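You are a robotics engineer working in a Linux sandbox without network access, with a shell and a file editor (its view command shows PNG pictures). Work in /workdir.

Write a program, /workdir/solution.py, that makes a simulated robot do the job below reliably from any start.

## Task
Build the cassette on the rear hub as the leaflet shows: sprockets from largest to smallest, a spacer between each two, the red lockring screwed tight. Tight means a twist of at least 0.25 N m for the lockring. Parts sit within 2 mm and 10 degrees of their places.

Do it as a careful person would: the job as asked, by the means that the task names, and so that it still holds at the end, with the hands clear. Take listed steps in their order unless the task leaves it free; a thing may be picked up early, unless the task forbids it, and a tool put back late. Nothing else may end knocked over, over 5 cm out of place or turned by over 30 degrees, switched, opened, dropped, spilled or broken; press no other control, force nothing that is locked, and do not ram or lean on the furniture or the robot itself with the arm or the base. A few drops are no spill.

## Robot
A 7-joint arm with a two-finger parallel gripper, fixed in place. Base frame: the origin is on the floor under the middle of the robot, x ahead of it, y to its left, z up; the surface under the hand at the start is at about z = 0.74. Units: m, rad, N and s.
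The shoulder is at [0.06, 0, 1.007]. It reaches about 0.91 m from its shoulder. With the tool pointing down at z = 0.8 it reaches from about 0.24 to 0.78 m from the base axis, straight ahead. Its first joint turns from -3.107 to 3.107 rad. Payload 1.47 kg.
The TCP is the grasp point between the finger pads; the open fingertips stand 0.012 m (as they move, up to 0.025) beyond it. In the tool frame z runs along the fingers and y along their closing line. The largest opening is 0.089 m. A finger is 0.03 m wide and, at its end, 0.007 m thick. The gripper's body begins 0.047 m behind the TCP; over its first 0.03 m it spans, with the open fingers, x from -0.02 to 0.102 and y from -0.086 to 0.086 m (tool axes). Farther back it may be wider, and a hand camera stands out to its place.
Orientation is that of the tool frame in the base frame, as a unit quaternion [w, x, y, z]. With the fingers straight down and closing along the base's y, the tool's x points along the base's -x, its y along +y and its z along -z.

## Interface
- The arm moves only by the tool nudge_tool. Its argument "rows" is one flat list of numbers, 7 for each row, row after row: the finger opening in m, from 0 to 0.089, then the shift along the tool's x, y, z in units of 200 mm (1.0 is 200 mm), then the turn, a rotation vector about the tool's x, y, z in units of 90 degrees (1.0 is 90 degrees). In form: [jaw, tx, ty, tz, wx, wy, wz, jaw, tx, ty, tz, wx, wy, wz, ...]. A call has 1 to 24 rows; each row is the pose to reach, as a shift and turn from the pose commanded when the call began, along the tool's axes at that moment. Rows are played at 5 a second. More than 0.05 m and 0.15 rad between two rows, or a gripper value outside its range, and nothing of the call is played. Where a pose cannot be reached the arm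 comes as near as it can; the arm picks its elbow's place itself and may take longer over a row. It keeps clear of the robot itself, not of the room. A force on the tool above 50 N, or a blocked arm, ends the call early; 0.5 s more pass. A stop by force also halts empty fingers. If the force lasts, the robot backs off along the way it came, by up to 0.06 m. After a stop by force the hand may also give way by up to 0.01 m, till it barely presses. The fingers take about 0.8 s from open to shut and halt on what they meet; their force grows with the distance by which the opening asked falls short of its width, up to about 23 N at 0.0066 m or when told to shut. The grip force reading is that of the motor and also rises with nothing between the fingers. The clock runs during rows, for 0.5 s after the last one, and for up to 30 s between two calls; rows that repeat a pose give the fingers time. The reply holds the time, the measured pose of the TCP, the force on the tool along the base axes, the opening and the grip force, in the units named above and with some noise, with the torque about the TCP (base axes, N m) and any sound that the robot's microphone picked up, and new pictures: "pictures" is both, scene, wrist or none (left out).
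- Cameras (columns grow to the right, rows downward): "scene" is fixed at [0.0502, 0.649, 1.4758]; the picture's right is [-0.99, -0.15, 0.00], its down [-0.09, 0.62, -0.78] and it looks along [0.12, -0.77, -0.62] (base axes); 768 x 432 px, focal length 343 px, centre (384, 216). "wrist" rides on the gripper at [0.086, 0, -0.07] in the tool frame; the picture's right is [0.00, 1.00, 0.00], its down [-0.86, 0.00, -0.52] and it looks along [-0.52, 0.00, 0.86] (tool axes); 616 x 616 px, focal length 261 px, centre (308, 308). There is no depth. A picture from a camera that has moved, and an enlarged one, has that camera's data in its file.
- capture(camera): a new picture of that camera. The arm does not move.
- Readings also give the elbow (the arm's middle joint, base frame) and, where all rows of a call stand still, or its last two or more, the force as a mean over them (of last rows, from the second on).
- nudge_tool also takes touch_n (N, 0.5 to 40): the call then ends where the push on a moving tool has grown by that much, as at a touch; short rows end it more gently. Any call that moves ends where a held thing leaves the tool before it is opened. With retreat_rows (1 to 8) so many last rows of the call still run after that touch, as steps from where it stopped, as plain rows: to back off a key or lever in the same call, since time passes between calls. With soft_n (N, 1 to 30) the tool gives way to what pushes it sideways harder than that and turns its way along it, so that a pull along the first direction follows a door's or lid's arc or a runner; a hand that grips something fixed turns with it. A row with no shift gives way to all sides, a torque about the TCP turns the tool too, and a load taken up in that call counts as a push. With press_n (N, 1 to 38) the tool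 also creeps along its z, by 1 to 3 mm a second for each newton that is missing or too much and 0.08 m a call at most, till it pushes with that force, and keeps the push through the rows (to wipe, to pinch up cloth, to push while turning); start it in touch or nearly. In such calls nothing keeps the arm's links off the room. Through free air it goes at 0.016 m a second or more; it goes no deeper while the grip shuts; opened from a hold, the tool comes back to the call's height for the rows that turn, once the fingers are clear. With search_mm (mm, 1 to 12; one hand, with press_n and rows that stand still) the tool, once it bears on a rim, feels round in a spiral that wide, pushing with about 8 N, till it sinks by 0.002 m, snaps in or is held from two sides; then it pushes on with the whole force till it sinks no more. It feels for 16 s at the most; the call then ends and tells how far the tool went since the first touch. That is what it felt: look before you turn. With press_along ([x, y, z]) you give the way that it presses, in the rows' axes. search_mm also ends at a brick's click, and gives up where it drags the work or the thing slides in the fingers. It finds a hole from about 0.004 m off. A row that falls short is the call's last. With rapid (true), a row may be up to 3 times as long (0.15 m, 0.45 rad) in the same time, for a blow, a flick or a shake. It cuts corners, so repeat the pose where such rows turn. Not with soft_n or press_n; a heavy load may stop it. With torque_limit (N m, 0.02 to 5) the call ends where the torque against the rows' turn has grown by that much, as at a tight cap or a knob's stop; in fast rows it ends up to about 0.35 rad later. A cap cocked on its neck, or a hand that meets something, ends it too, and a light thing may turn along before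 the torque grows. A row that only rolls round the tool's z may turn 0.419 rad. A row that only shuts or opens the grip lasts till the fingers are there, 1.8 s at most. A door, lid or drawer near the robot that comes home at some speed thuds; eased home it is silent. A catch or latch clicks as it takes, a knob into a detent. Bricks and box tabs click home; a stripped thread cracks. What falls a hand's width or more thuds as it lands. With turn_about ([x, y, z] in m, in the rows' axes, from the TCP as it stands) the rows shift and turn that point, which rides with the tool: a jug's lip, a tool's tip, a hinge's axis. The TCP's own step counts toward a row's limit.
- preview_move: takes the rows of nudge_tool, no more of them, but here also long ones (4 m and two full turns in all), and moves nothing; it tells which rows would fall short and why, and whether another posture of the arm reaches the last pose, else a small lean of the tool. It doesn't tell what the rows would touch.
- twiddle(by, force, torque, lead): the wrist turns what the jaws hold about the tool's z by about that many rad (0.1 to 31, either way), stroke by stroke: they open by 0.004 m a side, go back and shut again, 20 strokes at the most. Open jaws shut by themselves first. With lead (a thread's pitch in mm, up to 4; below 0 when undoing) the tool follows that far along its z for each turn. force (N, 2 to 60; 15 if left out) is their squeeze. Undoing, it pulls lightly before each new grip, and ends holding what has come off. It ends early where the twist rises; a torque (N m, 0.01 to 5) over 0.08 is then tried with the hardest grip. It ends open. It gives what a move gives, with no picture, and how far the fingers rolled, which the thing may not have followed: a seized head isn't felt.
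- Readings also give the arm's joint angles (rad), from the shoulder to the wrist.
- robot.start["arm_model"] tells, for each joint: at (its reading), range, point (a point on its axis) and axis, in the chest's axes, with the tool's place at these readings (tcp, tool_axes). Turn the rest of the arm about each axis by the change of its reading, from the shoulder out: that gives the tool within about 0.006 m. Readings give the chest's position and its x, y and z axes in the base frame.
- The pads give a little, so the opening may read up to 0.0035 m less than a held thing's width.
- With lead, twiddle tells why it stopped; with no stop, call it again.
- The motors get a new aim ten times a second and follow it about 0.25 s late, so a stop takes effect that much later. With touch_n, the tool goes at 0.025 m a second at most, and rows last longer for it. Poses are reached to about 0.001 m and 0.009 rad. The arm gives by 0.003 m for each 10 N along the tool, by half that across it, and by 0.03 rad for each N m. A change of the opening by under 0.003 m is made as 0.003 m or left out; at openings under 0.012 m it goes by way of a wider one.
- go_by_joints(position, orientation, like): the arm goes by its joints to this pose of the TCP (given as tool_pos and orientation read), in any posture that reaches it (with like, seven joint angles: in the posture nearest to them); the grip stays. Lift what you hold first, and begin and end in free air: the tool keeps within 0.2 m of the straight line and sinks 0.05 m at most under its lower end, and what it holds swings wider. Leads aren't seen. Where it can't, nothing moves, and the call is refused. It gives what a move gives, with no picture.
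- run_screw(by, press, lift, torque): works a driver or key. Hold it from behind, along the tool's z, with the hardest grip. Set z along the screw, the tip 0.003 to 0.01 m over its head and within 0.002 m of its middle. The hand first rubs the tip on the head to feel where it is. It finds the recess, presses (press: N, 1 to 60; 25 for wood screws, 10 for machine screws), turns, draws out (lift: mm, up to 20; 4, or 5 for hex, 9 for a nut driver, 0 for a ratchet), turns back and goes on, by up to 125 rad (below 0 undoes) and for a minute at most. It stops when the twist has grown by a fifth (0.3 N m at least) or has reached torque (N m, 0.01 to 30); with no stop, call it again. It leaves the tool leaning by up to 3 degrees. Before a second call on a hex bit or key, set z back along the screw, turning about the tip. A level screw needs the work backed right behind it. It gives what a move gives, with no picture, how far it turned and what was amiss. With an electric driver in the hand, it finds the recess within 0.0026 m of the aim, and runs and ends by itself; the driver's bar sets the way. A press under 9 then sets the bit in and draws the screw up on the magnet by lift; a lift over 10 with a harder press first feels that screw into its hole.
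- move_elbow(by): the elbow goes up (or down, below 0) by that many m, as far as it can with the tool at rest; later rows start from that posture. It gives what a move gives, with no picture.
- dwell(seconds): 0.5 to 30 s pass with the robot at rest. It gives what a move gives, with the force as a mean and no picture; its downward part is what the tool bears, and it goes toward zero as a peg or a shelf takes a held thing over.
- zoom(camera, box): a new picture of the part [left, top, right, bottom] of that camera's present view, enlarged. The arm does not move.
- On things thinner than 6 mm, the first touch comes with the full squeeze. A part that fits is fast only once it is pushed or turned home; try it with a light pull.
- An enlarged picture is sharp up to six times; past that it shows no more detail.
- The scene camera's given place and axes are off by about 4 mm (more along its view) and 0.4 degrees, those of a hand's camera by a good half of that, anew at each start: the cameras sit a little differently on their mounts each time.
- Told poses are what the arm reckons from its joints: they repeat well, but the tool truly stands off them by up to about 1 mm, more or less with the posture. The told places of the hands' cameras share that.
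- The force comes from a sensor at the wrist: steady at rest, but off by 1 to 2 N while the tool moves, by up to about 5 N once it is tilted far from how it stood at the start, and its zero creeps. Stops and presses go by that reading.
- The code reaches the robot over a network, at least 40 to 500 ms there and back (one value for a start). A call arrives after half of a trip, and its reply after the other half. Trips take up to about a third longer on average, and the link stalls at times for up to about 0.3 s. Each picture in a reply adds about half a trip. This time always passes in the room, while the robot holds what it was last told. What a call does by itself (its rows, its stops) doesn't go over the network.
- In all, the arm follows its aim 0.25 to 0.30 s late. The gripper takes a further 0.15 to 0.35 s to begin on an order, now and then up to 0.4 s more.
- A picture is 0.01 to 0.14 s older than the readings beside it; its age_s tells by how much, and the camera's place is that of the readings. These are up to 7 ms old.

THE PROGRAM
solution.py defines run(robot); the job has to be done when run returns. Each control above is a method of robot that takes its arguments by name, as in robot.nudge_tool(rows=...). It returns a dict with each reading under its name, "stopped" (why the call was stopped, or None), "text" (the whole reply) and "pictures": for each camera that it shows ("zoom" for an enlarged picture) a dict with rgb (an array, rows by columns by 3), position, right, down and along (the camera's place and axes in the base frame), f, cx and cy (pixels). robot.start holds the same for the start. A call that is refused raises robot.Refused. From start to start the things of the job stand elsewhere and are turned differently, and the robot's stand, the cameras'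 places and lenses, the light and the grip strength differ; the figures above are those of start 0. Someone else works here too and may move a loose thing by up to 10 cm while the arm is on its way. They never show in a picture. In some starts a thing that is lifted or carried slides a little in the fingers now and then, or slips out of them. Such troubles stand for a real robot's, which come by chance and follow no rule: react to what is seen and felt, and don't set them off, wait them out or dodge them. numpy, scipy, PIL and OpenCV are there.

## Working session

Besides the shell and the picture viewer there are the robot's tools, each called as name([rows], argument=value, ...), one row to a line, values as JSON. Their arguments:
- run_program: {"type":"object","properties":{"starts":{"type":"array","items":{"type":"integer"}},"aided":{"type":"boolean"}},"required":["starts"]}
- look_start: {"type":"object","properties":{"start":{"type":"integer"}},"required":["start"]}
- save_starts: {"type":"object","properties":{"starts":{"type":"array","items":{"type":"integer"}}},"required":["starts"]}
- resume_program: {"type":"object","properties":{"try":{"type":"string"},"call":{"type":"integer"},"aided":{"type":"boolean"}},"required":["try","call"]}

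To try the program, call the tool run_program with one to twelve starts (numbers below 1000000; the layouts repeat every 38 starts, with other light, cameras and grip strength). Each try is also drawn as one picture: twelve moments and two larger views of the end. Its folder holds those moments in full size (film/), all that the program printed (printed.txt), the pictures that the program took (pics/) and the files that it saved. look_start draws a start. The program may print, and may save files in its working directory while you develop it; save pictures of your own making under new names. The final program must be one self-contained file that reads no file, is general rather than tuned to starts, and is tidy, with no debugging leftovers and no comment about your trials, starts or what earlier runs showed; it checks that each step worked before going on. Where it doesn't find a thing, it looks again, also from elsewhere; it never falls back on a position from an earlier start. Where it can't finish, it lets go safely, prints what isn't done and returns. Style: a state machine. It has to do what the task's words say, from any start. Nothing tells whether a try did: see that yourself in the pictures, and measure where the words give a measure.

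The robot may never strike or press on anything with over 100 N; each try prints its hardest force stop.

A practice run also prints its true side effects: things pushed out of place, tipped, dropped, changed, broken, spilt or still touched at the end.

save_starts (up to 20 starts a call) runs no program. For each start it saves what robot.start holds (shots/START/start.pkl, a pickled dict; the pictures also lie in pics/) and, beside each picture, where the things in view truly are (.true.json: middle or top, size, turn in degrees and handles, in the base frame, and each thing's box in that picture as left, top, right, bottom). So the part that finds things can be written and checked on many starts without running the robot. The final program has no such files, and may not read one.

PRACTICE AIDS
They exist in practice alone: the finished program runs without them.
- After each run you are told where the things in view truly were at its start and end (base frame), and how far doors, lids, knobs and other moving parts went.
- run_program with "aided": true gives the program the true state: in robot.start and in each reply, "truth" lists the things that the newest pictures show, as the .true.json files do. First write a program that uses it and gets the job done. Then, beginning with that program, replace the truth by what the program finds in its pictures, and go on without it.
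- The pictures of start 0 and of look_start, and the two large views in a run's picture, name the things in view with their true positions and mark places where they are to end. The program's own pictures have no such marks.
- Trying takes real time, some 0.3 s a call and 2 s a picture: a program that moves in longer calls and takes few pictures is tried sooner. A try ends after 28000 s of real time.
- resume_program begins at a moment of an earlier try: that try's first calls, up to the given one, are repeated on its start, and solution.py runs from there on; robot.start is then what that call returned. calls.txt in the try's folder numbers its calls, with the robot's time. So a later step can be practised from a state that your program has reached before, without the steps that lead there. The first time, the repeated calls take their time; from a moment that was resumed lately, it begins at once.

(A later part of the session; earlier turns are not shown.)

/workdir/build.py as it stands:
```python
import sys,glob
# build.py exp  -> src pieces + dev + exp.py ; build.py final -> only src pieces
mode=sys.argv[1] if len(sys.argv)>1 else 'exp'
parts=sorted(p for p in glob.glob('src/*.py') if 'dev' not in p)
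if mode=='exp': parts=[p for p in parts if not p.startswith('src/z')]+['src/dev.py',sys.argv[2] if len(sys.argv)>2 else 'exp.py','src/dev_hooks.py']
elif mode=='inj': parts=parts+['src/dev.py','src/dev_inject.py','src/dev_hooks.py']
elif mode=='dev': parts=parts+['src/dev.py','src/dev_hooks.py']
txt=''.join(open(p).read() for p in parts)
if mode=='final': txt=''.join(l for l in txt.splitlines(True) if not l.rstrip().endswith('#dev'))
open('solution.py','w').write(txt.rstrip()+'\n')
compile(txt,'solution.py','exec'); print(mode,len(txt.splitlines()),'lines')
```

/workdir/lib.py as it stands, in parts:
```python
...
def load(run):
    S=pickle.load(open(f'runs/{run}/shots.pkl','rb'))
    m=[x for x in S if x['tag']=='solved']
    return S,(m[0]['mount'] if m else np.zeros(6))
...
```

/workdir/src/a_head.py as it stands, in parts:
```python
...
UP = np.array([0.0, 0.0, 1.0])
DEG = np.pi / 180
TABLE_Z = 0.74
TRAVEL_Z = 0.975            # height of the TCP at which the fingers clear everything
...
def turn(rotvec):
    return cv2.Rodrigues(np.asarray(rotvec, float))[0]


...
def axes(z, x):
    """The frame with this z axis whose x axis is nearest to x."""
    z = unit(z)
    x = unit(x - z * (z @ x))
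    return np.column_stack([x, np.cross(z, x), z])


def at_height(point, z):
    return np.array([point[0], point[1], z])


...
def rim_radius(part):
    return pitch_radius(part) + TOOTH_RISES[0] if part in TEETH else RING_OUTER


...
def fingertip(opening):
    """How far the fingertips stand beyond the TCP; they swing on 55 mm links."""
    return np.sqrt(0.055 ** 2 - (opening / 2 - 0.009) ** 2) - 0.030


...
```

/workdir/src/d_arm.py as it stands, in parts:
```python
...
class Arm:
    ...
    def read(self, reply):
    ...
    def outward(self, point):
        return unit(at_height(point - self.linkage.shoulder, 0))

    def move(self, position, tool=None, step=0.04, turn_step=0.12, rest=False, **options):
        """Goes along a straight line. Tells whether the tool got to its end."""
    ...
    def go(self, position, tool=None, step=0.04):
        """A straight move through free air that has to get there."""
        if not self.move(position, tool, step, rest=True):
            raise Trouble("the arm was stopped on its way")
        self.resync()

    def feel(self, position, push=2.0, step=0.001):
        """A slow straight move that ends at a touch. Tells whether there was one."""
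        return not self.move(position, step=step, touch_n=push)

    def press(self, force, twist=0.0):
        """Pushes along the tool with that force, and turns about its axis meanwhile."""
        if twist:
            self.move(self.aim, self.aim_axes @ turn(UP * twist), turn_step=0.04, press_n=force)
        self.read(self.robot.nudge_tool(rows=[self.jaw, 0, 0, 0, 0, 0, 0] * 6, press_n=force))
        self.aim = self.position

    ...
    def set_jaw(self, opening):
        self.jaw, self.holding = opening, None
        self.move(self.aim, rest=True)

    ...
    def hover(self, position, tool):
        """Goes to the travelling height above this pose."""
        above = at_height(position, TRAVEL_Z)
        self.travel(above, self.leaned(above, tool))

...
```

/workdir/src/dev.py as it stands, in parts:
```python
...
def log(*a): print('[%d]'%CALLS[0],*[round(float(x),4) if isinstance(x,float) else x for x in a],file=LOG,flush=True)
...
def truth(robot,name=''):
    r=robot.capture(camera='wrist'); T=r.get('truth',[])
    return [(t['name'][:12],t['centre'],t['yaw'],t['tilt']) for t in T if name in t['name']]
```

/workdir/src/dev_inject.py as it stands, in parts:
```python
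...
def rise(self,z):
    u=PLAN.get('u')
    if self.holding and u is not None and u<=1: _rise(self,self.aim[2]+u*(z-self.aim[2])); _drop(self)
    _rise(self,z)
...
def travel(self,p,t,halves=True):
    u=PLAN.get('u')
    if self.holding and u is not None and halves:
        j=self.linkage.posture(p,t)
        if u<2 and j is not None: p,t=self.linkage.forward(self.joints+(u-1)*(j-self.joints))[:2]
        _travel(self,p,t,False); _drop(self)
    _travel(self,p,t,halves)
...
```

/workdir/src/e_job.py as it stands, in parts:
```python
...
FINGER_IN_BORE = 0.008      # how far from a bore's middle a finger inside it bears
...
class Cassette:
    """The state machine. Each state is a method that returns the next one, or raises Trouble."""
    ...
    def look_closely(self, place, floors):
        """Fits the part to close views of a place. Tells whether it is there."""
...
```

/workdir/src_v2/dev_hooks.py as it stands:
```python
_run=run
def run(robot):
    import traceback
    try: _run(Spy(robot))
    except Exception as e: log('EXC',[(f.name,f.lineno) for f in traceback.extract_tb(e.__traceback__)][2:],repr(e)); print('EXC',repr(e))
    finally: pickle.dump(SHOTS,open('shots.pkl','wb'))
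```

View /workdir/v/m1.png

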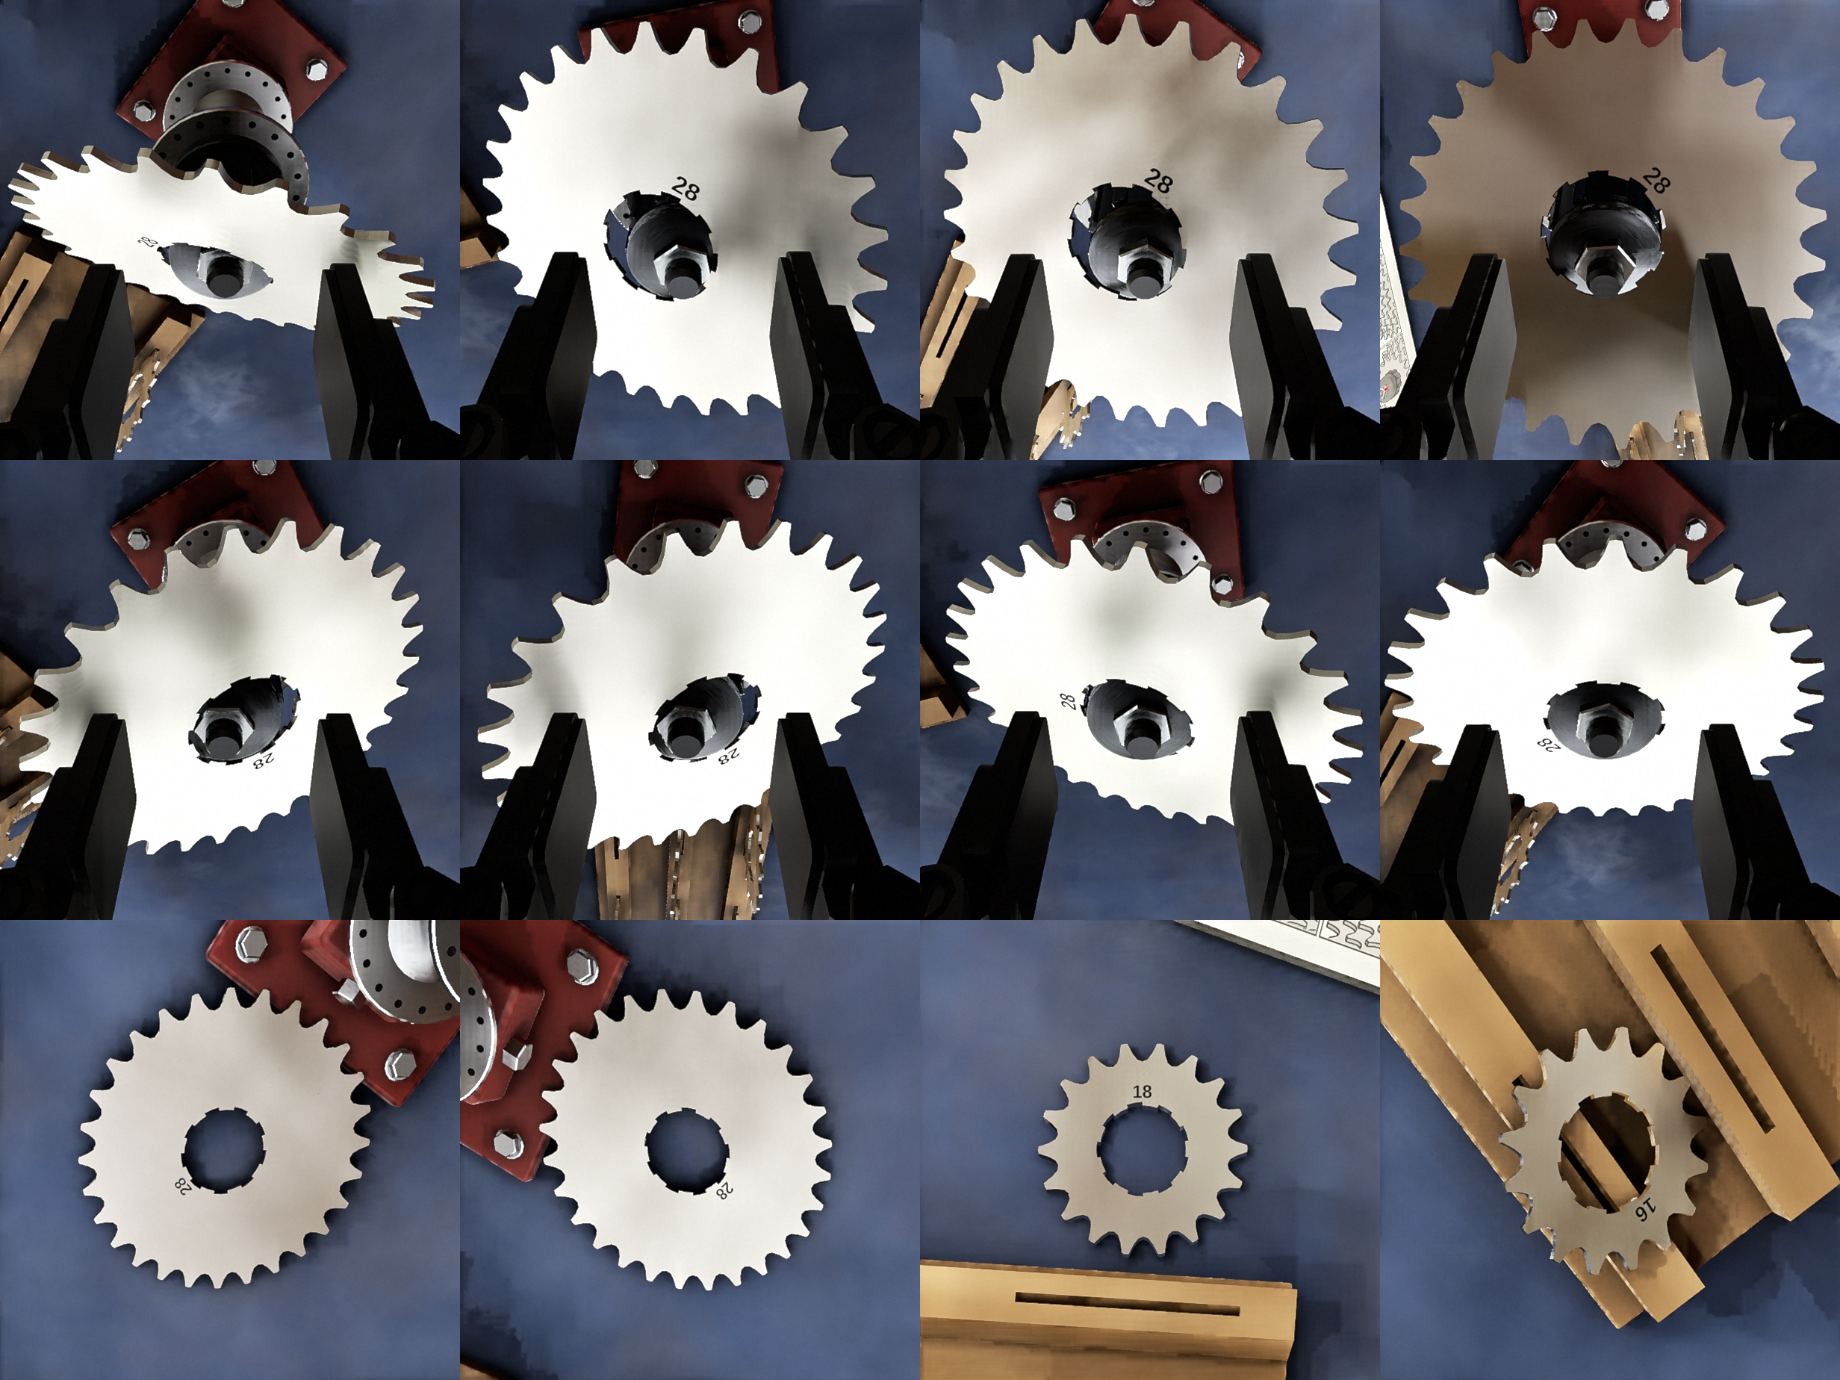

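```bash
cd /workdir
sed -n '59,64p;749,753p;771,775p;793,797p;815,819p' runs/038_start79/trace.txt | cut -c1-230; grep -n "^9[5-9] \|^10[0-1] " runs/038_start79/calls.txt; grep -c REFUSED runs/038_start79/trace.txt; cat exp.py | head -30
```

```text
59 nudge_tool {'touch_n': 3.0} (22, [60.5, 9.9, 5.1, 107.2, 0.0, 0.0, 0.0]) -> 142.1 [0.5365, -0.1258, 0.8671] F [0.3, -0.3, -0.5] T [0.06, 0.03, 0.0] w 0.0608 J   
60 nudge_tool {'touch_n': 3.0} (16, [60.5, 7.2, 3.7, 78.0, 0.0, 0.0, 0.0]) -> 146.4 [0.5366, -0.1258, 0.7887] F [0.2, -0.3, -0.5] T [0.04, 0.02, 0.01] w 0.0608 J   
61 nudge_tool {'touch_n': 3.0} (13, [60.5, 0.9, -0.0, 25.0, 0.0, 0.0, 0.0]) -> 150.1 [0.5383, -0.1268, 0.768] F [0.2, 0.1, -0.1] T [0.05, 0.02, 0.01] w 0.0613 J  stopped in row 13: the force on the tool changed by as much as was a
62 nudge_tool {} (1, [60.5, 0.0, 0.0, -0.7, 0.0, 0.0, 0.0]) -> 151.3 [0.5382, -0.1268, 0.7681] F [0.2, -0.1, -0.4] T [0.06, 0.01, 0.01] w 0.0608 J   
63 nudge_tool {} (3, [0.0, 0.0, 0.0, 0.0, 0.0, 0.0, 0.0]) -> 153.8 [0.5377, -0.1253, 0.7716] F [-2.54, 1.53, 5.19] T [0.05, 0.18, -0.05] w 0.0 J   
64 nudge_tool {} (3, [10.0, 0.0, 0.0, 0.0, 0.0, 0.0, 0.0]) -> 156.4 [0.5376, -0.1258, 0.7726] F [0.46, -0.7, 0.64] T [-0.02, 0.06, 0.0] w 0.0097 J   
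749 nudge_tool {'touch_n': 3.0} (22, [80.7, 39.3, -0.6, 100.4, 0.0, 0.0, 0.0]) -> 2014.3 [0.5521, 0.0999, 0.8674] F [-1.0, -1.5, 0.3] T [0.2, -0.18, -0.06] w 0.0805 J   
750 nudge_tool {'touch_n': 3.0} (14, [80.7, 25.0, -0.4, 63.9, 0.0, 0.0, 0.0]) -> 2018.3 [0.5524, 0.1001, 0.7985] F [-1.2, -1.4, 0.3] T [0.18, -0.2, -0.06] w 0.0805 J   
751 nudge_tool {'touch_n': 3.0} (13, [80.7, 0.0, 0.0, 25.0, 0.0, 0.0, 0.0]) -> 2022.1 [0.5441, 0.0992, 0.7758] F [-1.1, -1.6, 2.1] T [0.26, -0.18, -0.05] w 0.0807 J   
752 nudge_tool {} (3, [0.0, 0.0, 0.0, 0.0, 0.0, 0.0, 0.0]) -> 2025.2 [0.5466, 0.102, 0.7841] F [0.41, -0.89, 10.7] T [0.17, -0.13, -0.04] w 0.0 J  stopped in row 1: the held thing left the tool; the commanded pose is now the measu
753 nudge_tool {} (3, [10.0, 0.0, 0.0, 0.0, 0.0, 0.0, 0.0]) -> 2027.3 [0.5471, 0.1023, 0.7845] F [-0.35, -2.17, 2.58] T [0.17, -0.19, -0.05] w 0.0097 J   
771 nudge_tool {'touch_n': 3.0} (22, [80.7, 49.2, 0.2, 95.0, 0.0, 0.0, 0.0]) -> 2070.2 [0.5469, 0.092, 0.868] F [-1.3, -1.4, 0.9] T [0.17, -0.25, -0.08] w 0.0807 J   
772 nudge_tool {'touch_n': 3.0} (14, [80.7, 31.3, 0.1, 60.5, 0.0, 0.0, 0.0]) -> 2074.0 [0.5468, 0.0919, 0.7998] F [-1.2, -1.3, 0.6] T [0.17, -0.23, -0.07] w 0.0807 J   
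773 nudge_tool {'touch_n': 3.0} (13, [80.7, 2.6, -0.0, 24.9, 0.0, 0.0, 0.0]) -> 2077.7 [0.5375, 0.0914, 0.7764] F [-1.3, -1.2, 0.9] T [0.17, -0.24, -0.06] w 0.0807 J   
774 nudge_tool {} (3, [0.0, 0.0, 0.0, 0.0, 0.0, 0.0, 0.0]) -> 2081.3 [0.5428, 0.0911, 0.7841] F [1.34, -1.66, 9.55] T [0.13, -0.23, -0.05] w 0.0 J  stopped in row 1: the held thing left the tool; the commanded pose is now the meas
775 nudge_tool {} (3, [10.0, 0.0, 0.0, 0.0, 0.0, 0.0, 0.0]) -> 2083.0 [0.5435, 0.0911, 0.7849] F [-0.78, -1.08, 2.03] T [0.14, -0.27, -0.05] w 0.01 J   
793 nudge_tool {'touch_n': 3.0} (22, [80.7, 50.7, -0.6, 94.3, 0.0, 0.0, 0.0]) -> 2126.1 [0.5435, 0.1016, 0.868] F [-1.7, -1.1, 0.6] T [0.14, -0.29, -0.06] w 0.0807 J   
794 nudge_tool {'touch_n': 3.0} (14, [80.7, 32.2, -0.4, 60.0, 0.0, 0.0, 0.0]) -> 2130.1 [0.5435, 0.1012, 0.7999] F [-1.5, -1.0, 0.7] T [0.13, -0.26, -0.06] w 0.0807 J   
795 nudge_tool {'touch_n': 3.0} (13, [80.7, 2.6, 0.0, 24.9, 0.0, 0.0, 0.0]) -> 2133.8 [0.5339, 0.1001, 0.777] F [-1.5, -1.1, 0.5] T [0.14, -0.26, -0.06] w 0.0807 J   
796 nudge_tool {} (3, [0.0, 0.0, 0.0, 0.0, 0.0, 0.0, 0.0]) -> 2136.7 [0.537, 0.1024, 0.7834] F [0.22, 0.16, 8.17] T [0.11, -0.26, -0.06] w 0.0 J  stopped in row 1: the held thing left the tool; the commanded pose is now the measur
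797 nudge_tool {} (3, [10.0, 0.0, 0.0, 0.0, 0.0, 0.0, 0.0]) -> 2138.8 [0.5375, 0.1023, 0.7841] F [-0.9, -1.34, 1.71] T [0.11, -0.28, -0.08] w 0.0097 J   
815 nudge_tool {'touch_n': 3.0} (22, [80.7, 22.1, 0.3, 107.5, 0.0, 0.0, 0.0]) -> 2181.2 [0.5345, 0.0919, 0.865] F [-1.2, -0.5, -0.4] T [0.06, -0.17, -0.02] w 0.0799 J   
816 nudge_tool {'touch_n': 3.0} (13, [80.7, 13.0, 0.2, 63.5, 0.0, 0.0, 0.0]) -> 2184.9 [0.5345, 0.092, 0.7999] F [-1.1, -0.6, -0.6] T [0.09, -0.16, -0.02] w 0.0799 J   
817 nudge_tool {'touch_n': 3.0} (13, [80.7, -2.6, -0.0, 24.9, 0.0, 0.0, 0.0]) -> 2188.7 [0.5273, 0.0913, 0.7765] F [-1.2, -0.8, 1.8] T [0.14, -0.18, -0.03] w 0.0805 J   
818 nudge_tool {} (3, [0.0, 0.0, 0.0, 0.0, 0.0, 0.0, 0.0]) -> 2190.9 [0.5287, 0.091, 0.7799] F [-1.13, -0.73, 3.28] T [0.14, -0.09, 0.03] w 0.0691 J   
819 nudge_tool {} (8, [0.0, 2.6, 0.0, -24.9, 0.0, 0.0, 0.0]) -> 2193.6 [0.5343, 0.092, 0.8004] F [-1.1, -0.43, -0.97] T [0.07, -0.15, -0.02] w 0.0691 J   
95:95 239.4 s go_by_joints
96:96 241.1 s nudge_tool
97:97 244.9 s nudge_tool
98:98 246.6 s nudge_tool
99:99 247.2 s zoom
100:100 249.0 s nudge_tool
101:101 251.2 s nudge_tool
0
def run(robot):
    J=Cassette(robot); arm=J.arm; rng=np.random.default_rng(int(abs(robot.start['tool_pos'][1])*1e6))
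    s=J.begin
    while s!=J.next_part: s=s()
    order=[0,1,2,3,4,6,8,10,11]
    for d in order:
        J.done=d
        try:
            s=J.next_part
            rise=arm.rise; arm.rise=lambda z: None
            while s not in (J.carry_sprocket,J.fit_ring): s=s()
            arm.rise=rise
            u=rng.uniform(0.15,1.6)
            top=1.03 if J.part in TEETH else TRAVEL_Z
            arm.rise(arm.aim[2]+min(u,1)*(top-arm.aim[2]))
            if u>1:
                if J.part in TEETH:
                    J.frame=max((turn(UP*sp) for sp in J.spline+SPLINE_PITCH*(np.arange(9)+.5)),key=lambda f:(f@J.grip[1].T)[:,2]@heading(J.approach))
                    j=arm.linkage.posture(*J.over_hub(1.03-J.hub[2]))
                else: j=arm.linkage.posture(at_height(J.hub,.96),J.hub_tool)
                p,t=arm.linkage.forward(arm.joints+(u-1)*(j-arm.joints))[:2]; arm.travel(p,t)
            arm.set_jaw(0.024 if J.part in TEETH else 0.06); log('dropped',J.part,u,arm.position)
            if J.part not in TEETH: J.rings[J.part]=[r for r in J.rings[J.part] if np.linalg.norm(r-J.found)>.01]
            arm.rise(TRAVEL_Z)
        except Trouble as e:
            arm.rise=rise; log('TROUBLE',J.part,e); arm.set_jaw(.03); arm.rise(TRAVEL_Z)
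    arm.set_jaw(0.024); T={}
    def tr():
        for t in robot.capture(camera='wrist').get('truth',[]): T[(t['name'],tuple(t['centre']))]=t
    for place in (J.rack[0],J.hub,J.board[0]):
```

```bash
cd /workdir && cat > exp.py <<'E'
def run(robot):
    J=Cassette(robot); arm=J.arm
    s=J.begin
    while s!=J.next_part: s=s()
    out=arm.outward(J.hub); left=np.cross(UP,out)
    for d,spot in ((0,J.hub-.2*out+.13*left),(4,J.hub-.2*out-.02*left),(10,J.hub-.3*out+.05*left)):
        J.done=d; s=J.next_part
        while s!=J.carry_edgewise: s=s()
        tool=turn(left*-.5)@axes(-UP,left); R=rim_radius(J.part)
        arm.travel(at_height(spot,1.0),tool)
        arm.move(at_height(spot,.76),tool,.005,touch_n=2.0); arm.set_jaw(.03); arm.go(arm.aim-tool[:,2]*.07); arm.rise(TRAVEL_Z)
    for w in (.089,.06,.04):
        arm.jaw=w; p=J.hub-.33*out-.1*left; arm.hover(p,axes(-UP,left)); arm.go(at_height(p,.78)); arm.feel(at_height(p,.745),3.0,.002); z=arm.position[2]
        arm.press(3.0); log('floor',w,z-fingertip(w),arm.position[2]-fingertip(w),arm.force)
        arm.rise(TRAVEL_Z)
    log(truth(robot)); log(repr(J.hub),repr(arm.mount),J.spline,J.rack,J.rack_yaw,J.board,J.rails)
    pickle.dump({k:v for k,v in J.__dict__.items() if k not in('robot','arm')}|dict(mount=arm.mount,start=robot.start),open('state.pkl','wb'))
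    robot.dwell(seconds=0.5)
E
python3 build.py exp
```

```text
exp 1374 lines
```

run_program(starts=[76], aided=true)

```text
start 76: the program ran to its end; ended at 176 s after 81 calls; force stops 0; side effects: none; picture: runs/039_start76/film.png
truly, at the start (base frame, m): twenty-eight tooth sprocket middle [0.709, 0.019, 0.806], turned -72.0 degrees; sprocket spacer middle [0.586, -0.303, 0.759], turned -125.0 degrees; twenty-four tooth sprocket middle [0.67, 0.138, 0.798], turned -72.0 degrees; sprocket spacer middle [0.543, -0.365, 0.759], turned -125.0 degrees; twenty-one tooth sprocket middle [0.623, 0.122, 0.793], turned -72.0 degrees; sprocket spacer middle [0.499, -0.426, 0.759], turned -125.0 degrees; eighteen tooth sprocket middle [0.663, 0.003, 0.787], turned -72.0 degrees; sprocket spacer middle [0.648, -0.347, 0.759], turned -125.0 degrees; sixteen tooth sprocket middle [0.617, -0.012, 0.783], turned -71.0 degrees; sprocket spacer middle [0.605, -0.409, 0.759], turned -125.0 degrees; fourteen tooth sprocket middle [0.577, 0.107, 0.779], turned -71.0 degrees; lockring middle [0.561, -0.47, 0.761], turned -125.0 degrees
truly, at the end (base frame, m): twenty-eight tooth sprocket middle [0.512, -0.015, 0.741], turned -118.0 degrees; sprocket spacer middle [0.586, -0.303, 0.759], turned -125.0 degrees; twenty-four tooth sprocket middle [0.67, 0.138, 0.798], turned -72.0 degrees; sprocket spacer middle [0.543, -0.365, 0.759], turned -125.0 degrees; twenty-one tooth sprocket middle [0.488, -0.164, 0.741], turned -119.0 degrees; sprocket spacer middle [0.499, -0.426, 0.759], turned -125.0 degrees; eighteen tooth sprocket middle [0.663, 0.003, 0.787], turned -72.0 degrees; sprocket spacer middle [0.648, -0.347, 0.759], turned -125.0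 degrees; sixteen tooth sprocket middle [0.617, -0.012, 0.783], turned -71.0 degrees; sprocket spacer middle [0.605, -0.409, 0.759], turned -125.0 degrees; fourteen tooth sprocket middle [0.404, -0.061, 0.741], turned -119.0 degrees; lockring middle [0.561, -0.47, 0.761], turned -125.0 degrees; spacer board middle [0.574, -0.387, 0.748], turned -125.0 degrees
```

```bash
cd /workdir; grep "floor" runs/039_start76/log.txt; tail -3 runs/039_start76/calls.txt; ls runs/039_start76; tail -19 runs/039_start76/trace.txt | cut -c1-200
```

```text
[68] floor 0.089 0.7404 0.7402 [-0.76  0.25  2.99]
[73] floor 0.06 0.7405 0.7404 [-0.44  0.15  3.18]
[78] floor 0.04 0.7404 0.7404 [-0.8   0.23  3.22]
79 174.2 s nudge_tool
80 174.4 s capture
81 175.7 s dwell
calls.txt
film
film.png
log.txt
pics
printed.txt
shots.pkl
solution.py
state.pkl
trace.txt
63 nudge_tool {} (4, [30.0, -0.0, 0.0, -70.0, 0.0, 0.0, 0.0]) -> 136.7 [0.3594, -0.0466, 0.8681] F [-0.74, -0.77, 0.42] T [0.1, 0.0, 0.04] w 0.03 J   
64 nudge_tool {} (7, [30.0, -0.0, 51.4, -94.0, 0.0, 0.0, 0.0]) -> 138.8 [0.3599, -0.0462, 0.9755] F [-0.23, -0.47, 0.35] T [0.07, 0.0, 0.03] w 0.03 J   
65 go_by_joints {}  -> 141.1 [0.3158, -0.1901, 0.9752] F [0.2, -0.2, -0.4] T [0.03, 0.03, -0.01] w 0.03 J [-0.6, -0.529, -0.035, 2.506, -0.017, 1.166, -1.878]  
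66 nudge_tool {} (7, [89.0, 0.0, 0.0, 195.0, 0.0, 0.0, 0.0]) -> 143.2 [0.3153, -0.1904, 0.7798] F [0.51, -0.58, -0.67] T [0.08, 0.02, -0.01] w 0.0888 J   
67 nudge_tool {'touch_n': 3.0} (18, [89.0, 0.0, 0.0, 35.0, 0.0, 0.0, 0.0]) -> 147.2 [0.3159, -0.19, 0.7524] F [0.1, -0.1, 0.0] T [0.01, 0.01, -0.01] w 0.0888 J  stopped in row 16: the force on the too
68 nudge_tool {'press_n': 3.0} (6, [89.0, 0.0, 0.0, 0.0, 0.0, 0.0, 0.0]) -> 149.1 [0.3161, -0.1901, 0.7522] F [-0.76, 0.25, 2.99] T [0.06, -0.01, 0.01] w 0.0888 J   
69 nudge_tool {} (11, [89.0, 0.0, 0.0, -222.8, 0.0, 0.0, 0.0]) -> 152.1 [0.3151, -0.1902, 0.9741] F [-0.14, -0.19, -0.12] T [0.07, 0.0, -0.01] w 0.0888 J   
70 go_by_joints {}  -> 153.2 [0.3151, -0.19, 0.9751] F [0.0, -0.5, -0.2] T [0.07, 0.0, -0.01] w 0.0888 J [-0.592, -0.531, -0.04, 2.508, -0.024, 1.164, -1.869]  
71 nudge_tool {} (7, [60.0, 0.0, 0.0, 195.0, 0.0, 0.0, 0.0]) -> 155.3 [0.3157, -0.19, 0.7801] F [0.44, -0.7, -0.73] T [0.09, 0.03, -0.01] w 0.06 J   
72 nudge_tool {'touch_n': 3.0} (18, [60.0, 0.0, 0.0, 35.0, 0.0, 0.0, 0.0]) -> 158.3 [0.3162, -0.1905, 0.7613] F [0.1, -0.3, 1.0] T [0.06, 0.0, -0.01] w 0.06 J  stopped in row 12: the force on the tool
73 nudge_tool {'press_n': 3.0} (6, [60.0, 0.0, 0.0, 0.0, 0.0, 0.0, 0.0]) -> 160.3 [0.3166, -0.1906, 0.7612] F [-0.44, 0.15, 3.18] T [0.07, -0.01, 0.01] w 0.06 J   
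74 nudge_tool {} (11, [60.0, 0.0, 0.0, -213.8, 0.0, 0.0, 0.0]) -> 163.2 [0.315, -0.1898, 0.9743] F [-0.22, -0.17, 0.02] T [0.02, -0.02, -0.01] w 0.06 J   
75 go_by_joints {}  -> 164.2 [0.3156, -0.1906, 0.9753] F [0.2, -0.4, -0.2] T [0.06, 0.03, -0.01] w 0.06 J [-0.597, -0.529, -0.038, 2.506, -0.023, 1.164, -1.871]  
76 nudge_tool {} (7, [40.0, 0.0, 0.0, 195.0, 0.0, 0.0, 0.0]) -> 166.5 [0.3149, -0.1899, 0.7804] F [0.62, -0.6, -0.65] T [0.05, 0.05, -0.01] w 0.04 J   
77 nudge_tool {'touch_n': 3.0} (18, [40.0, -0.0, 0.8, 35.4, 0.0, 0.0, 0.0]) -> 169.3 [0.3164, -0.1906, 0.7643] F [0.0, -0.4, 0.2] T [0.06, 0.0, -0.01] w 0.04 J  stopped in row 11: the force on the too
78 nudge_tool {'press_n': 3.0} (6, [40.0, 0.0, 0.0, 0.0, 0.0, 0.0, 0.0]) -> 171.3 [0.3165, -0.1906, 0.7643] F [-0.8, 0.23, 3.22] T [0.09, -0.02, -0.01] w 0.0396 J   
79 nudge_tool {} (11, [40.0, -0.3, -0.2, -210.7, 0.0, 0.0, 0.0]) -> 174.2 [0.3157, -0.1903, 0.974] F [-0.11, -0.15, -0.15] T [0.05, 0.01, -0.02] w 0.04 J   
80 capture {'camera': 'wrist'}  -> None None F None T None w None J   
81 dwell {'seconds': 0.5}  -> 175.7 [0.3157, -0.1903, 0.9739] F [0.14, -0.44, -0.43] T [0.06, 0.01, -0.01] w 0.04 J   
```

```bash
cd /workdir && cat >> src/dev.py <<'E'
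def restore(robot,path):
    st=pickle.load(open(path,'rb')); start=st.pop('start'); start.update({k:v for k,v in robot.start.items() if k not in('pictures',)}); robot.start=start
    J=Cassette(robot); J.arm.mount=st.pop('mount'); J.__dict__.update(st); return J
E
cat > exp.py <<'E'
def attempt(J,mode,swing,force):
    arm=J.arm; (m,fr),R=J.found,rim_radius(J.part); fr=fr*[1,np.sign(fr[2,2]),np.sign(fr[2,2])]
    span=mode=='span'; width=2*R if span else R-FINGER_IN_BORE; opening=width+.009
    tool=axes(-UP,turn(UP*swing)@arm.outward(m)); tips=at_height(m,TABLE_Z)+(0 if span else tool[:,1]*(FINGER_IN_BORE+width/2))
    arm.jaw=opening; arm.hover(tips,tool); arm.go(tips+UP*(fingertip(opening)+.012))
    arm.feel(tips+UP*(fingertip(opening)-.004),2.5,.001); z=arm.position[2]-fingertip(opening)
    if force:
        arm.press(force); arm.jaw=0.0; arm.read(arm.robot.nudge_tool(rows=[0.,0,0,0,0,0,0]*3,press_n=force)); arm.aim=arm.position
    else: arm.set_jaw(0.0)
    w,F,z2=arm.width,arm.force,arm.position[2]-fingertip(arm.width)
    arm.move(arm.aim+UP*.02,step=.005,rest=True); w2=arm.width
    if w2>.01: arm.move(arm.aim,turn(UP*.3)@arm.aim_axes,rest=True)
    w3=arm.width
    arm.move(arm.aim-UP*.018,step=.005,rest=True); arm.set_jaw(min(w3+.006,.089)); arm.rise(.9)
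    log('!',J.part,mode,round(swing/DEG),force,'floor',z,'w',width,w,w2,w3,'F',F,z2)
def run(robot):
    J=restore(robot,'/workdir/runs/039_start76/state.pkl'); arm=J.arm
    for d,p in ((0,(.512,-.015)),(4,(.488,-.164)),(10,(.404,-.061))):
        J.done=d; p=np.r_[p,.742]
        for mode,swing,force in [('wall',0,0),('wall',90,2.),('wall',180,5.),('wall',-90,0)]+[('span',0,0),('span',45,2.),('span',90,5.)]*(d==10):
            arm.jaw=.024
            if not J.look_closely(p,(TABLE_Z-.001,TABLE_Z+.002)): log('not seen'); break
            p=J.found[0]
            try: attempt(J,mode,swing*DEG,force)
            except Trouble as e: log('T',e); arm.rise(.95)
E
python3 build.py exp
```

```text
exp 1384 lines
```

resume_program(try="039_start76", call=81, aided=true)

```text
start 76: the program ran to its end; ended at 622 s after 201 calls; force stops 0; side effects: none; picture: runs/040_start76/film.png
truly, at the start (base frame, m): twenty-eight tooth sprocket middle [0.709, 0.019, 0.806], turned -72.0 degrees; sprocket spacer middle [0.586, -0.303, 0.759], turned -125.0 degrees; twenty-four tooth sprocket middle [0.67, 0.138, 0.798], turned -72.0 degrees; sprocket spacer middle [0.543, -0.365, 0.759], turned -125.0 degrees; twenty-one tooth sprocket middle [0.623, 0.122, 0.793], turned -72.0 degrees; sprocket spacer middle [0.499, -0.426, 0.759], turned -125.0 degrees; eighteen tooth sprocket middle [0.663, 0.003, 0.787], turned -72.0 degrees; sprocket spacer middle [0.648, -0.347, 0.759], turned -125.0 degrees; sixteen tooth sprocket middle [0.617, -0.012, 0.783], turned -71.0 degrees; sprocket spacer middle [0.605, -0.409, 0.759], turned -125.0 degrees; fourteen tooth sprocket middle [0.577, 0.107, 0.779], turned -71.0 degrees; lockring middle [0.561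, -0.47, 0.761], turned -125.0 degrees
truly, at the end (base frame, m): twenty-eight tooth sprocket middle [0.537, -0.014, 0.741], turned -120.0 degrees; sprocket spacer middle [0.586, -0.303, 0.759], turned -125.0 degrees; twenty-four tooth sprocket middle [0.671, 0.138, 0.798], turned -71.0 degrees; sprocket spacer middle [0.543, -0.365, 0.759], turned -125.0 degrees; twenty-one tooth sprocket middle [0.509, -0.177, 0.741], turned -120.0 degrees; eighteen tooth sprocket middle [0.665, 0.003, 0.787], turned -72.0 degrees; sprocket spacer middle [0.648, -0.347, 0.759], turned -125.0 degrees; sixteen tooth sprocket middle [0.622, -0.011, 0.783], turned -70.0 degrees; sprocket spacer middle [0.605, -0.409, 0.759], turned -125.0 degrees; fourteen tooth sprocket middle [0.44, -0.073, 0.741], turned -101.0 degrees; lockring middle [0.561, -0.47, 0.761], turned -125.0 degrees; sprocket rack middle [0.647, 0.061, 0.751], turned -71.0 degrees; spacer board middle [0.574, -0.387, 0.748], turned -125.0 degrees
```

```bash
cd /workdir; cat runs/040_start76/log.txt | tr -s ' ' | cut -c1-170
```

```text
[4] !close 28 [ 0.5117 -0.0146 0.7423] 0.2088 0.8091
[12] T the arm was stopped on its way
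[17] !close 28 [ 0.5136 -0.0161 0.7422] 0.1772 0.776
[26] T the arm was stopped on its way
[31] !close 28 [ 0.5151 -0.0167 0.742 ] 0.1678 0.7937
[40] T the arm was stopped on its way
[45] !close 28 [ 0.5171 -0.0114 0.7414] 0.3439 0.7349
[53] T the arm was stopped on its way
[58] !close 21 [ 0.4885 -0.1636 0.7418] 0.2509 0.7987
[66] T the arm was stopped on its way
[71] !close 21 [ 0.4909 -0.1643 0.7422] 0.0798 0.7918
[80] ! 21 wall 90 2.0 floor 0.7405 w 0.0374 0.0 0.0 0.0 F [ 0. 0.1 -0.4] 0.7423
[84] !close 21 [ 0.4991 -0.1671 0.742 ] 0.9417 0.791
[93] T the arm was stopped on its way
[98] !close 21 [ 0.4989 -0.1729 0.7418] 0.5397 0.7715
[106] T the arm was stopped on its way
[111] !close 14 [ 0.4045 -0.0614 0.7416] 0.5671 0.7723
[119] T the arm was stopped on its way
[124] !close 14 [ 0.4074 -0.0573 0.7417] 0.3553 0.7057
[133] T the arm was stopped on its way
[138] !close 14 [ 0.4137 -0.0583 0.7414] 1.4462 0.734
[147] T the arm was stopped on its way
[152] !close 14 [ 0.4179 -0.0562 0.7427] 3.4505 0.7089
[160] T the arm was stopped on its way
[165] !close 14 [ 0.4119 -0.0563 0.7415] 0.8452 0.7485
[174] ! 14 span 0 0 floor 0.7403 w 0.0627 0.0612 0.0612 0.0612 F [-0.45 0.3 4.96] 0.7406
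[178] !close 14 [ 0.4115 -0.0567 0.7417] 0.4556 0.7306
[187] T the arm was stopped on its way
[192] !close 14 [ 0.4228 -0.0699 0.7419] 1.1364 0.7205
[201] ! 14 span 90 5.0 floor 0.7405 w 0.0627 0.0 0.0 0.0 F [-0.1 -0.3 -0.4] 0.7429
```

```bash
cd /workdir && sed -n '5,13p;21,26p;75,79p;170,174p;196,201p' runs/040_start76/trace.txt | cut -c1-300
```

```text
5 go_by_joints {}  -> 185.7 [0.5107, -0.0481, 0.9746] F [0.0, -0.4, -0.2] T [0.05, 0.02, -0.01] w 0.04 J [-0.035, -0.058, -0.072, 2.084, -0.003, 1.117, -0.072]  
6 nudge_tool {} (8, [60.5, 0.0, 0.0, 202.3, 0.0, 0.0, 0.0]) -> 188.1 [0.51, -0.048, 0.7724] F [0.43, -0.29, -0.62] T [0.03, 0.05, -0.01] w 0.0608 J   
7 nudge_tool {'touch_n': 2.5} (17, [60.5, 0.0, 0.0, 16.0, 0.0, 0.0, 0.0]) -> 191.7 [0.5106, -0.0484, 0.7611] F [0.2, -0.2, 0.0] T [0.02, 0.05, -0.01] w 0.0608 J  stopped in row 15: the force on the tool changed by as much as was asked; the commanded pose now lies on the row's line, as far along as t
8 nudge_tool {} (3, [0.0, 0.0, 0.0, 0.0, 0.0, 0.0, 0.0]) -> 194.2 [0.5127, -0.0503, 0.7666] F [-0.56, -0.9, 7.88] T [-0.01, 0.16, 0.0] w 0.0 J   
9 nudge_tool {} (7, [0.0, 0.0, 0.0, -20.0, 0.0, 0.0, 0.0]) -> 195.5 [0.5103, -0.0489, 0.7728] F [0.5, -0.2, -0.1] T [0.03, 0.07, -0.02] w 0.0 J  stopped in row 4: the held thing left the tool; the commanded pose is now the measured one 
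10 nudge_tool {} (6, [0.0, 0.0, 0.0, 18.0, 0.0, 0.0, 0.0]) -> 197.4 [0.5122, -0.0494, 0.7663] F [-8.02, 0.51, 22.75] T [0.09, 0.33, 0.0] w 0.0 J   
11 nudge_tool {} (3, [6.0, 0.0, 0.0, 0.0, 0.0, 0.0, 0.0]) -> 199.2 [0.5122, -0.0488, 0.767] F [-0.13, -0.17, 1.0] T [0.07, 0.03, -0.01] w 0.0056 J   
12 nudge_tool {} (8, [6.0, 0.0, 0.0, -133.7, 0.0, 0.0, 0.0]) -> 201.6 [0.5102, -0.0492, 0.889] F [0.04, -0.39, -0.02] T [0.06, 0.05, -0.01] w 0.006 J   
13 nudge_tool {} (5, [6.0, 0.0, 0.0, -61.0, 0.0, 0.0, 0.0]) -> 203.4 [0.5102, -0.049, 0.9498] F [-0.04, -0.3, 0.13] T [0.04, 0.04, -0.01] w 0.006 J   
21 nudge_tool {'press_n': 2.0} (6, [60.5, 0.0, 0.0, 0.0, 0.0, 0.0, 0.0]) -> 220.6 [0.5483, -0.0173, 0.7651] F [-0.84, -0.41, 1.08] T [0.06, -0.18, -0.02] w 0.06 J   
22 nudge_tool {'press_n': 2.0} (3, [0.0, 0.0, 0.0, 0.0, 0.0, 0.0, 0.0]) -> 223.1 [0.5475, -0.0179, 0.7664] F [0.25, -0.2, 0.85] T [0.02, 0.08, -0.01] w 0.0 J  stopped in row 3: the held thing left the tool; the commanded pose is now the measured one 
23 nudge_tool {} (7, [0.0, 0.0, 0.0, -20.0, 0.0, 0.0, 0.0]) -> 224.1 [0.5478, -0.0177, 0.7753] F [0.3, -0.5, -0.2] T [0.07, 0.04, -0.01] w 0.0 J  stopped in row 3: the held thing left the tool; the commanded pose is now the measured one 
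24 nudge_tool {} (6, [0.0, 0.0, 0.0, 18.0, 0.0, 0.0, 0.0]) -> 226.1 [0.5494, -0.0177, 0.7665] F [-5.06, -0.1, 16.29] T [0.02, 0.21, 0.0] w 0.0 J   
25 nudge_tool {} (3, [6.0, 0.0, 0.0, 0.0, 0.0, 0.0, 0.0]) -> 228.3 [0.5497, -0.0175, 0.767] F [0.14, -0.34, 1.46] T [0.04, 0.07, 0.0] w 0.006 J   
26 nudge_tool {} (8, [6.0, 0.0, 0.0, -133.5, 0.0, 0.0, 0.0]) -> 230.6 [0.5473, -0.0176, 0.8906] F [0.29, -0.23, -0.03] T [0.04, 0.05, -0.01] w 0.006 J   
75 nudge_tool {'press_n': 2.0} (6, [46.4, 0.0, 0.0, 0.0, 0.0, 0.0, 0.0]) -> 342.5 [0.516, -0.1738, 0.7636] F [-1.04, 0.44, 2.35] T [0.01, -0.01, 0.0] w 0.046 J   
76 nudge_tool {'press_n': 2.0} (3, [0.0, 0.0, 0.0, 0.0, 0.0, 0.0, 0.0]) -> 344.0 [0.5177, -0.1741, 0.7666] F [0.0, 0.1, -0.4] T [-0.02, 0.0, -0.01] w 0.0 J  stopped in row 1: the held thing left the tool; the commanded pose is now the measured one 
77 nudge_tool {} (7, [0.0, 0.0, 0.0, -20.0, 0.0, 0.0, 0.0]) -> 346.1 [0.5179, -0.1744, 0.787] F [-0.27, 0.25, -0.44] T [-0.02, -0.04, -0.02] w 0.0 J   
78 nudge_tool {} (6, [0.0, 0.0, 0.0, 18.0, 0.0, 0.0, 0.0]) -> 348.1 [0.518, -0.1746, 0.769] F [-0.09, 0.12, -0.23] T [-0.02, -0.03, -0.01] w 0.0 J   
79 nudge_tool {} (3, [6.0, 0.0, 0.0, 0.0, 0.0, 0.0, 0.0]) -> 349.8 [0.5181, -0.1746, 0.7691] F [-0.2, 0.08, -0.21] T [0.0, -0.02, -0.01] w 0.006 J   
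170 nudge_tool {} (7, [0.0, 0.0, 0.0, -20.0, 0.0, 0.0, 0.0]) -> 555.5 [0.4117, -0.0562, 0.7783] F [0.01, -0.15, -0.81] T [0.01, 0.01, -0.03] w 0.0612 J   
171 nudge_tool {} (5, [0.0, 0.0, 0.0, 0.0, 0.0, 0.0, -17.2]) -> 557.3 [0.4116, -0.0561, 0.778] F [0.12, -0.1, -0.81] T [0.01, 0.03, -0.03] w 0.0612 J   
172 nudge_tool {} (6, [0.0, 0.0, 0.0, 18.0, 0.0, 0.0, 0.0]) -> 559.2 [0.4125, -0.0563, 0.7614] F [-0.16, -0.04, 1.96] T [0.09, 0.01, -0.01] w 0.0612 J   
173 nudge_tool {} (3, [67.2, 0.0, 0.0, 0.0, 0.0, 0.0, 0.0]) -> 561.0 [0.4123, -0.0563, 0.7602] F [0.15, -0.01, 0.28] T [-0.03, 0.0, -0.02] w 0.0668 J   
174 nudge_tool {} (8, [67.2, 0.0, 0.0, -139.7, 0.0, 0.0, 0.0]) -> 563.3 [0.4113, -0.0566, 0.9001] F [0.06, 0.12, -0.37] T [-0.02, 0.03, -0.03] w 0.0668 J   
196 nudge_tool {'press_n': 5.0} (6, [71.7, 0.0, 0.0, 0.0, 0.0, 0.0, 0.0]) -> 611.5 [0.4235, -0.07, 0.7583] F [-1.16, 0.4, 5.64] T [-0.01, 0.06, -0.03] w 0.0716 J   
197 nudge_tool {'press_n': 5.0} (3, [0.0, 0.0, 0.0, 0.0, 0.0, 0.0, 0.0]) -> 613.8 [0.4241, -0.0698, 0.7672] F [-0.1, -0.3, -0.4] T [0.03, -0.02, -0.02] w 0.0 J  stopped in row 1: the held thing left the tool; the commanded pose is now the measured one 
198 nudge_tool {} (7, [0.0, 0.0, 0.0, -20.0, 0.0, 0.0, 0.0]) -> 615.9 [0.4237, -0.0697, 0.7865] F [-0.21, 0.05, -0.56] T [0.0, -0.02, -0.03] w 0.0 J   
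199 nudge_tool {} (6, [0.0, 0.0, 0.0, 18.0, 0.0, 0.0, 0.0]) -> 617.8 [0.4239, -0.07, 0.7684] F [0.03, 0.05, -0.65] T [-0.01, 0.01, -0.02] w 0.0 J   
200 nudge_tool {} (3, [6.0, 0.0, 0.0, 0.0, 0.0, 0.0, 0.0]) -> 619.6 [0.424, -0.07, 0.7685] F [-0.05, 0.01, -0.55] T [-0.02, -0.02, -0.02] w 0.006 J   
201 nudge_tool {} (8, [6.0, 0.0, 0.0, -130.8, 0.0, 0.0, 0.0]) -> 622.0 [0.4231, -0.07, 0.8994] F [-0.37, -0.05, -0.55] T [0.01, -0.03, -0.03] w 0.006 J   
```

```bash
cd /workdir && cat > exp.py <<'E'
def attempt(J,mode,swing,force):
    arm=J.arm; (m,fr),R=J.found,rim_radius(J.part); fr=fr*[1,np.sign(fr[2,2]),np.sign(fr[2,2])]
    span=mode=='span'; width=2*R if span else R-FINGER_IN_BORE; opening=width+(.006 if span else .008)
    tool=axes(-UP,turn(UP*swing)@arm.outward(m)); tips=at_height(m,TABLE_Z)+(0 if span else tool[:,1]*(FINGER_IN_BORE+width/2))
    arm.jaw=opening; arm.hover(tips,tool); arm.go(tips+UP*(fingertip(opening)+.008))
    arm.feel(tips+UP*(fingertip(opening)-.004),2.5,.001); z=arm.position[2]-fingertip(opening); err=tool.T@(arm.position-tips)
    arm.move(arm.aim-UP*force*.0003,rest=True); F0=arm.force
    arm.set_jaw(0.0)
    w,F,z2=arm.width,arm.force,arm.position[2]-fingertip(arm.width); base=arm.position
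    arm.move(base+UP*.02,step=.005,rest=True); w2=arm.width
    if w2>.01: arm.move(arm.aim,turn(UP*.3)@arm.aim_axes,rest=True); arm.move(base+UP*.003,step=.005,rest=True)
    w3=arm.width
    arm.set_jaw(min(w3+.006,.089)); arm.move(at_height(arm.aim,.9))
    log('!',J.part,mode,round(swing/DEG),force,'floor',z,err[:2],'w',width,w,w2,w3,'F',F0[2],F[2],z2)
def run(robot):
    J=restore(robot,'/workdir/runs/039_start76/state.pkl'); arm=J.arm
    for d,p in ((10,(.404,-.061)),(4,(.488,-.164))):
        J.done=d; p=np.r_[p,.742]
        for mode,swing,force in [('span',0,5),('span',45,12.),('span',90,22.)]*(d==10)+[('wall',0,10),('wall',90,20.),('wall',-90,30.)]:
            arm.jaw=.024
            if not J.look_closely(p,(TABLE_Z-.001,TABLE_Z+.002)): log('not seen'); break
            p=J.found[0]
            try: attempt(J,mode,swing*DEG,force)
            except Trouble as e: log('T',e); arm.rise(.95)
E
python3 build.py exp
```

```text
exp 1383 lines
```

resume_program(try="039_start76", call=81, aided=true)

```text
start 76: the program ran to its end; ended at 392 s after 110 calls; force stops 0; side effects: none; picture: runs/041_start76/film.png
truly, at the start (base frame, m): twenty-eight tooth sprocket middle [0.709, 0.019, 0.806], turned -72.0 degrees; sprocket spacer middle [0.586, -0.303, 0.759], turned -125.0 degrees; twenty-four tooth sprocket middle [0.67, 0.138, 0.798], turned -72.0 degrees; sprocket spacer middle [0.543, -0.365, 0.759], turned -125.0 degrees; twenty-one tooth sprocket middle [0.623, 0.122, 0.793], turned -72.0 degrees; sprocket spacer middle [0.499, -0.426, 0.759], turned -125.0 degrees; eighteen tooth sprocket middle [0.663, 0.003, 0.787], turned -72.0 degrees; sprocket spacer middle [0.648, -0.347, 0.759], turned -125.0 degrees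; sixteen tooth sprocket middle [0.617, -0.012, 0.783], turned -71.0 degrees; sprocket spacer middle [0.605, -0.409, 0.759], turned -125.0 degrees; fourteen tooth sprocket middle [0.577, 0.107, 0.779], turned -71.0 degrees; lockring middle [0.561, -0.47, 0.761], turned -125.0 degrees
truly, at the end (base frame, m): twenty-eight tooth sprocket middle [0.514, -0.013, 0.741], turned -116.0 degrees; sprocket spacer middle [0.586, -0.303, 0.759], turned -125.0 degrees; twenty-four tooth sprocket middle [0.67, 0.138, 0.798], turned -72.0 degrees; sprocket spacer middle [0.543, -0.365, 0.759], turned -125.0 degrees; twenty-one tooth sprocket middle [0.51, -0.171, 0.741], turned -121.0 degrees; eighteen tooth sprocket middle [0.663, 0.003, 0.787], turned -72.0 degrees; sprocket spacer middle [0.648, -0.347, 0.759], turned -125.0 degrees; sixteen tooth sprocket middle [0.617, -0.012, 0.783], turned -71.0 degrees; sprocket spacer middle [0.605, -0.409, 0.759], turned -125.0 degrees; fourteen tooth sprocket middle [0.458, -0.084, 0.741], turned -100.0 degrees; spacer board middle [0.574, -0.387, 0.748], turned -125.0 degrees; sprocket rack middle [0.645, 0.061, 0.751], turned -71.0 degrees; leaflet middle [0.877, -0.244, 0.873], turned -93.0 degrees
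```

```bash
cd /workdir; cat runs/041_start76/log.txt | tr -s ' ' | cut -c1-170
```

```text
[4] !close 14 [ 0.4044 -0.0614 0.742 ] 0.7019 0.7098
[14] ! 14 span 0 5 floor 0.7404 [-0.0001 0.0002] w 0.0627 0.0612 0.0612 0.0612 F 2.31 7.18 0.7404
[18] !close 14 [ 0.405 -0.0622 0.7418] 0.7325 0.6794
[26] ! 14 span 45 12.0 floor 0.7403 [-0.0002 0. ] w 0.0627 0.0 0.0 0.0 F 8.25 19.7 0.7423
[30] !close 14 [ 0.4166 -0.0758 0.7422] 0.6895 0.7596
[38] ! 14 span 90 22.0 floor 0.7406 [0. 0.0007] w 0.0627 0.0 0.0 0.0 F 11.17 21.11 0.742
[42] !close 14 [ 0.4401 -0.081 0.7419] 2.647 0.6547
[50] ! 14 wall 0 10 floor 0.7404 [0.0003 0. ] w 0.0233 0.0 0.0 0.0 F 7.22 9.28 0.7418
[54] !close 14 [ 0.4407 -0.0812 0.7418] 0.1342 0.6928
[62] ! 14 wall 90 20.0 floor 0.7406 [0.0005 0.0003] w 0.0233 0.0 0.0 0.0 F 12.87 14.27 0.7424
[66] !close 14 [ 0.4474 -0.0824 0.7416] 0.3932 0.6912
[74] ! 14 wall -90 30.0 floor 0.7406 [-0.0002 -0.0002] w 0.0233 0.0 0.0 0.0 F 18.0 20.96 0.7418
[78] !close 21 [ 0.4883 -0.1638 0.7417] 0.3758 0.7962
[86] ! 21 wall 0 10 floor 0.7406 [ 0.0004 -0. ] w 0.0374 0.0 0.0 0.0 F 5.98 9.45 0.7422
[90] !close 21 [ 0.4907 -0.162 0.7416] 0.3511 0.8007
[98] ! 21 wall 90 20.0 floor 0.7404 [0. 0.0006] w 0.0374 0.0 0.0 0.0 F 10.51 14.43 0.7419
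[102] !close 21 [ 0.4934 -0.1636 0.742 ] 0.1558 0.7527
[110] ! 21 wall -90 30.0 floor 0.7405 [-0. 0.0001] w 0.0374 0.0 0.0 0.0 F 17.2 15.5 0.7421
```

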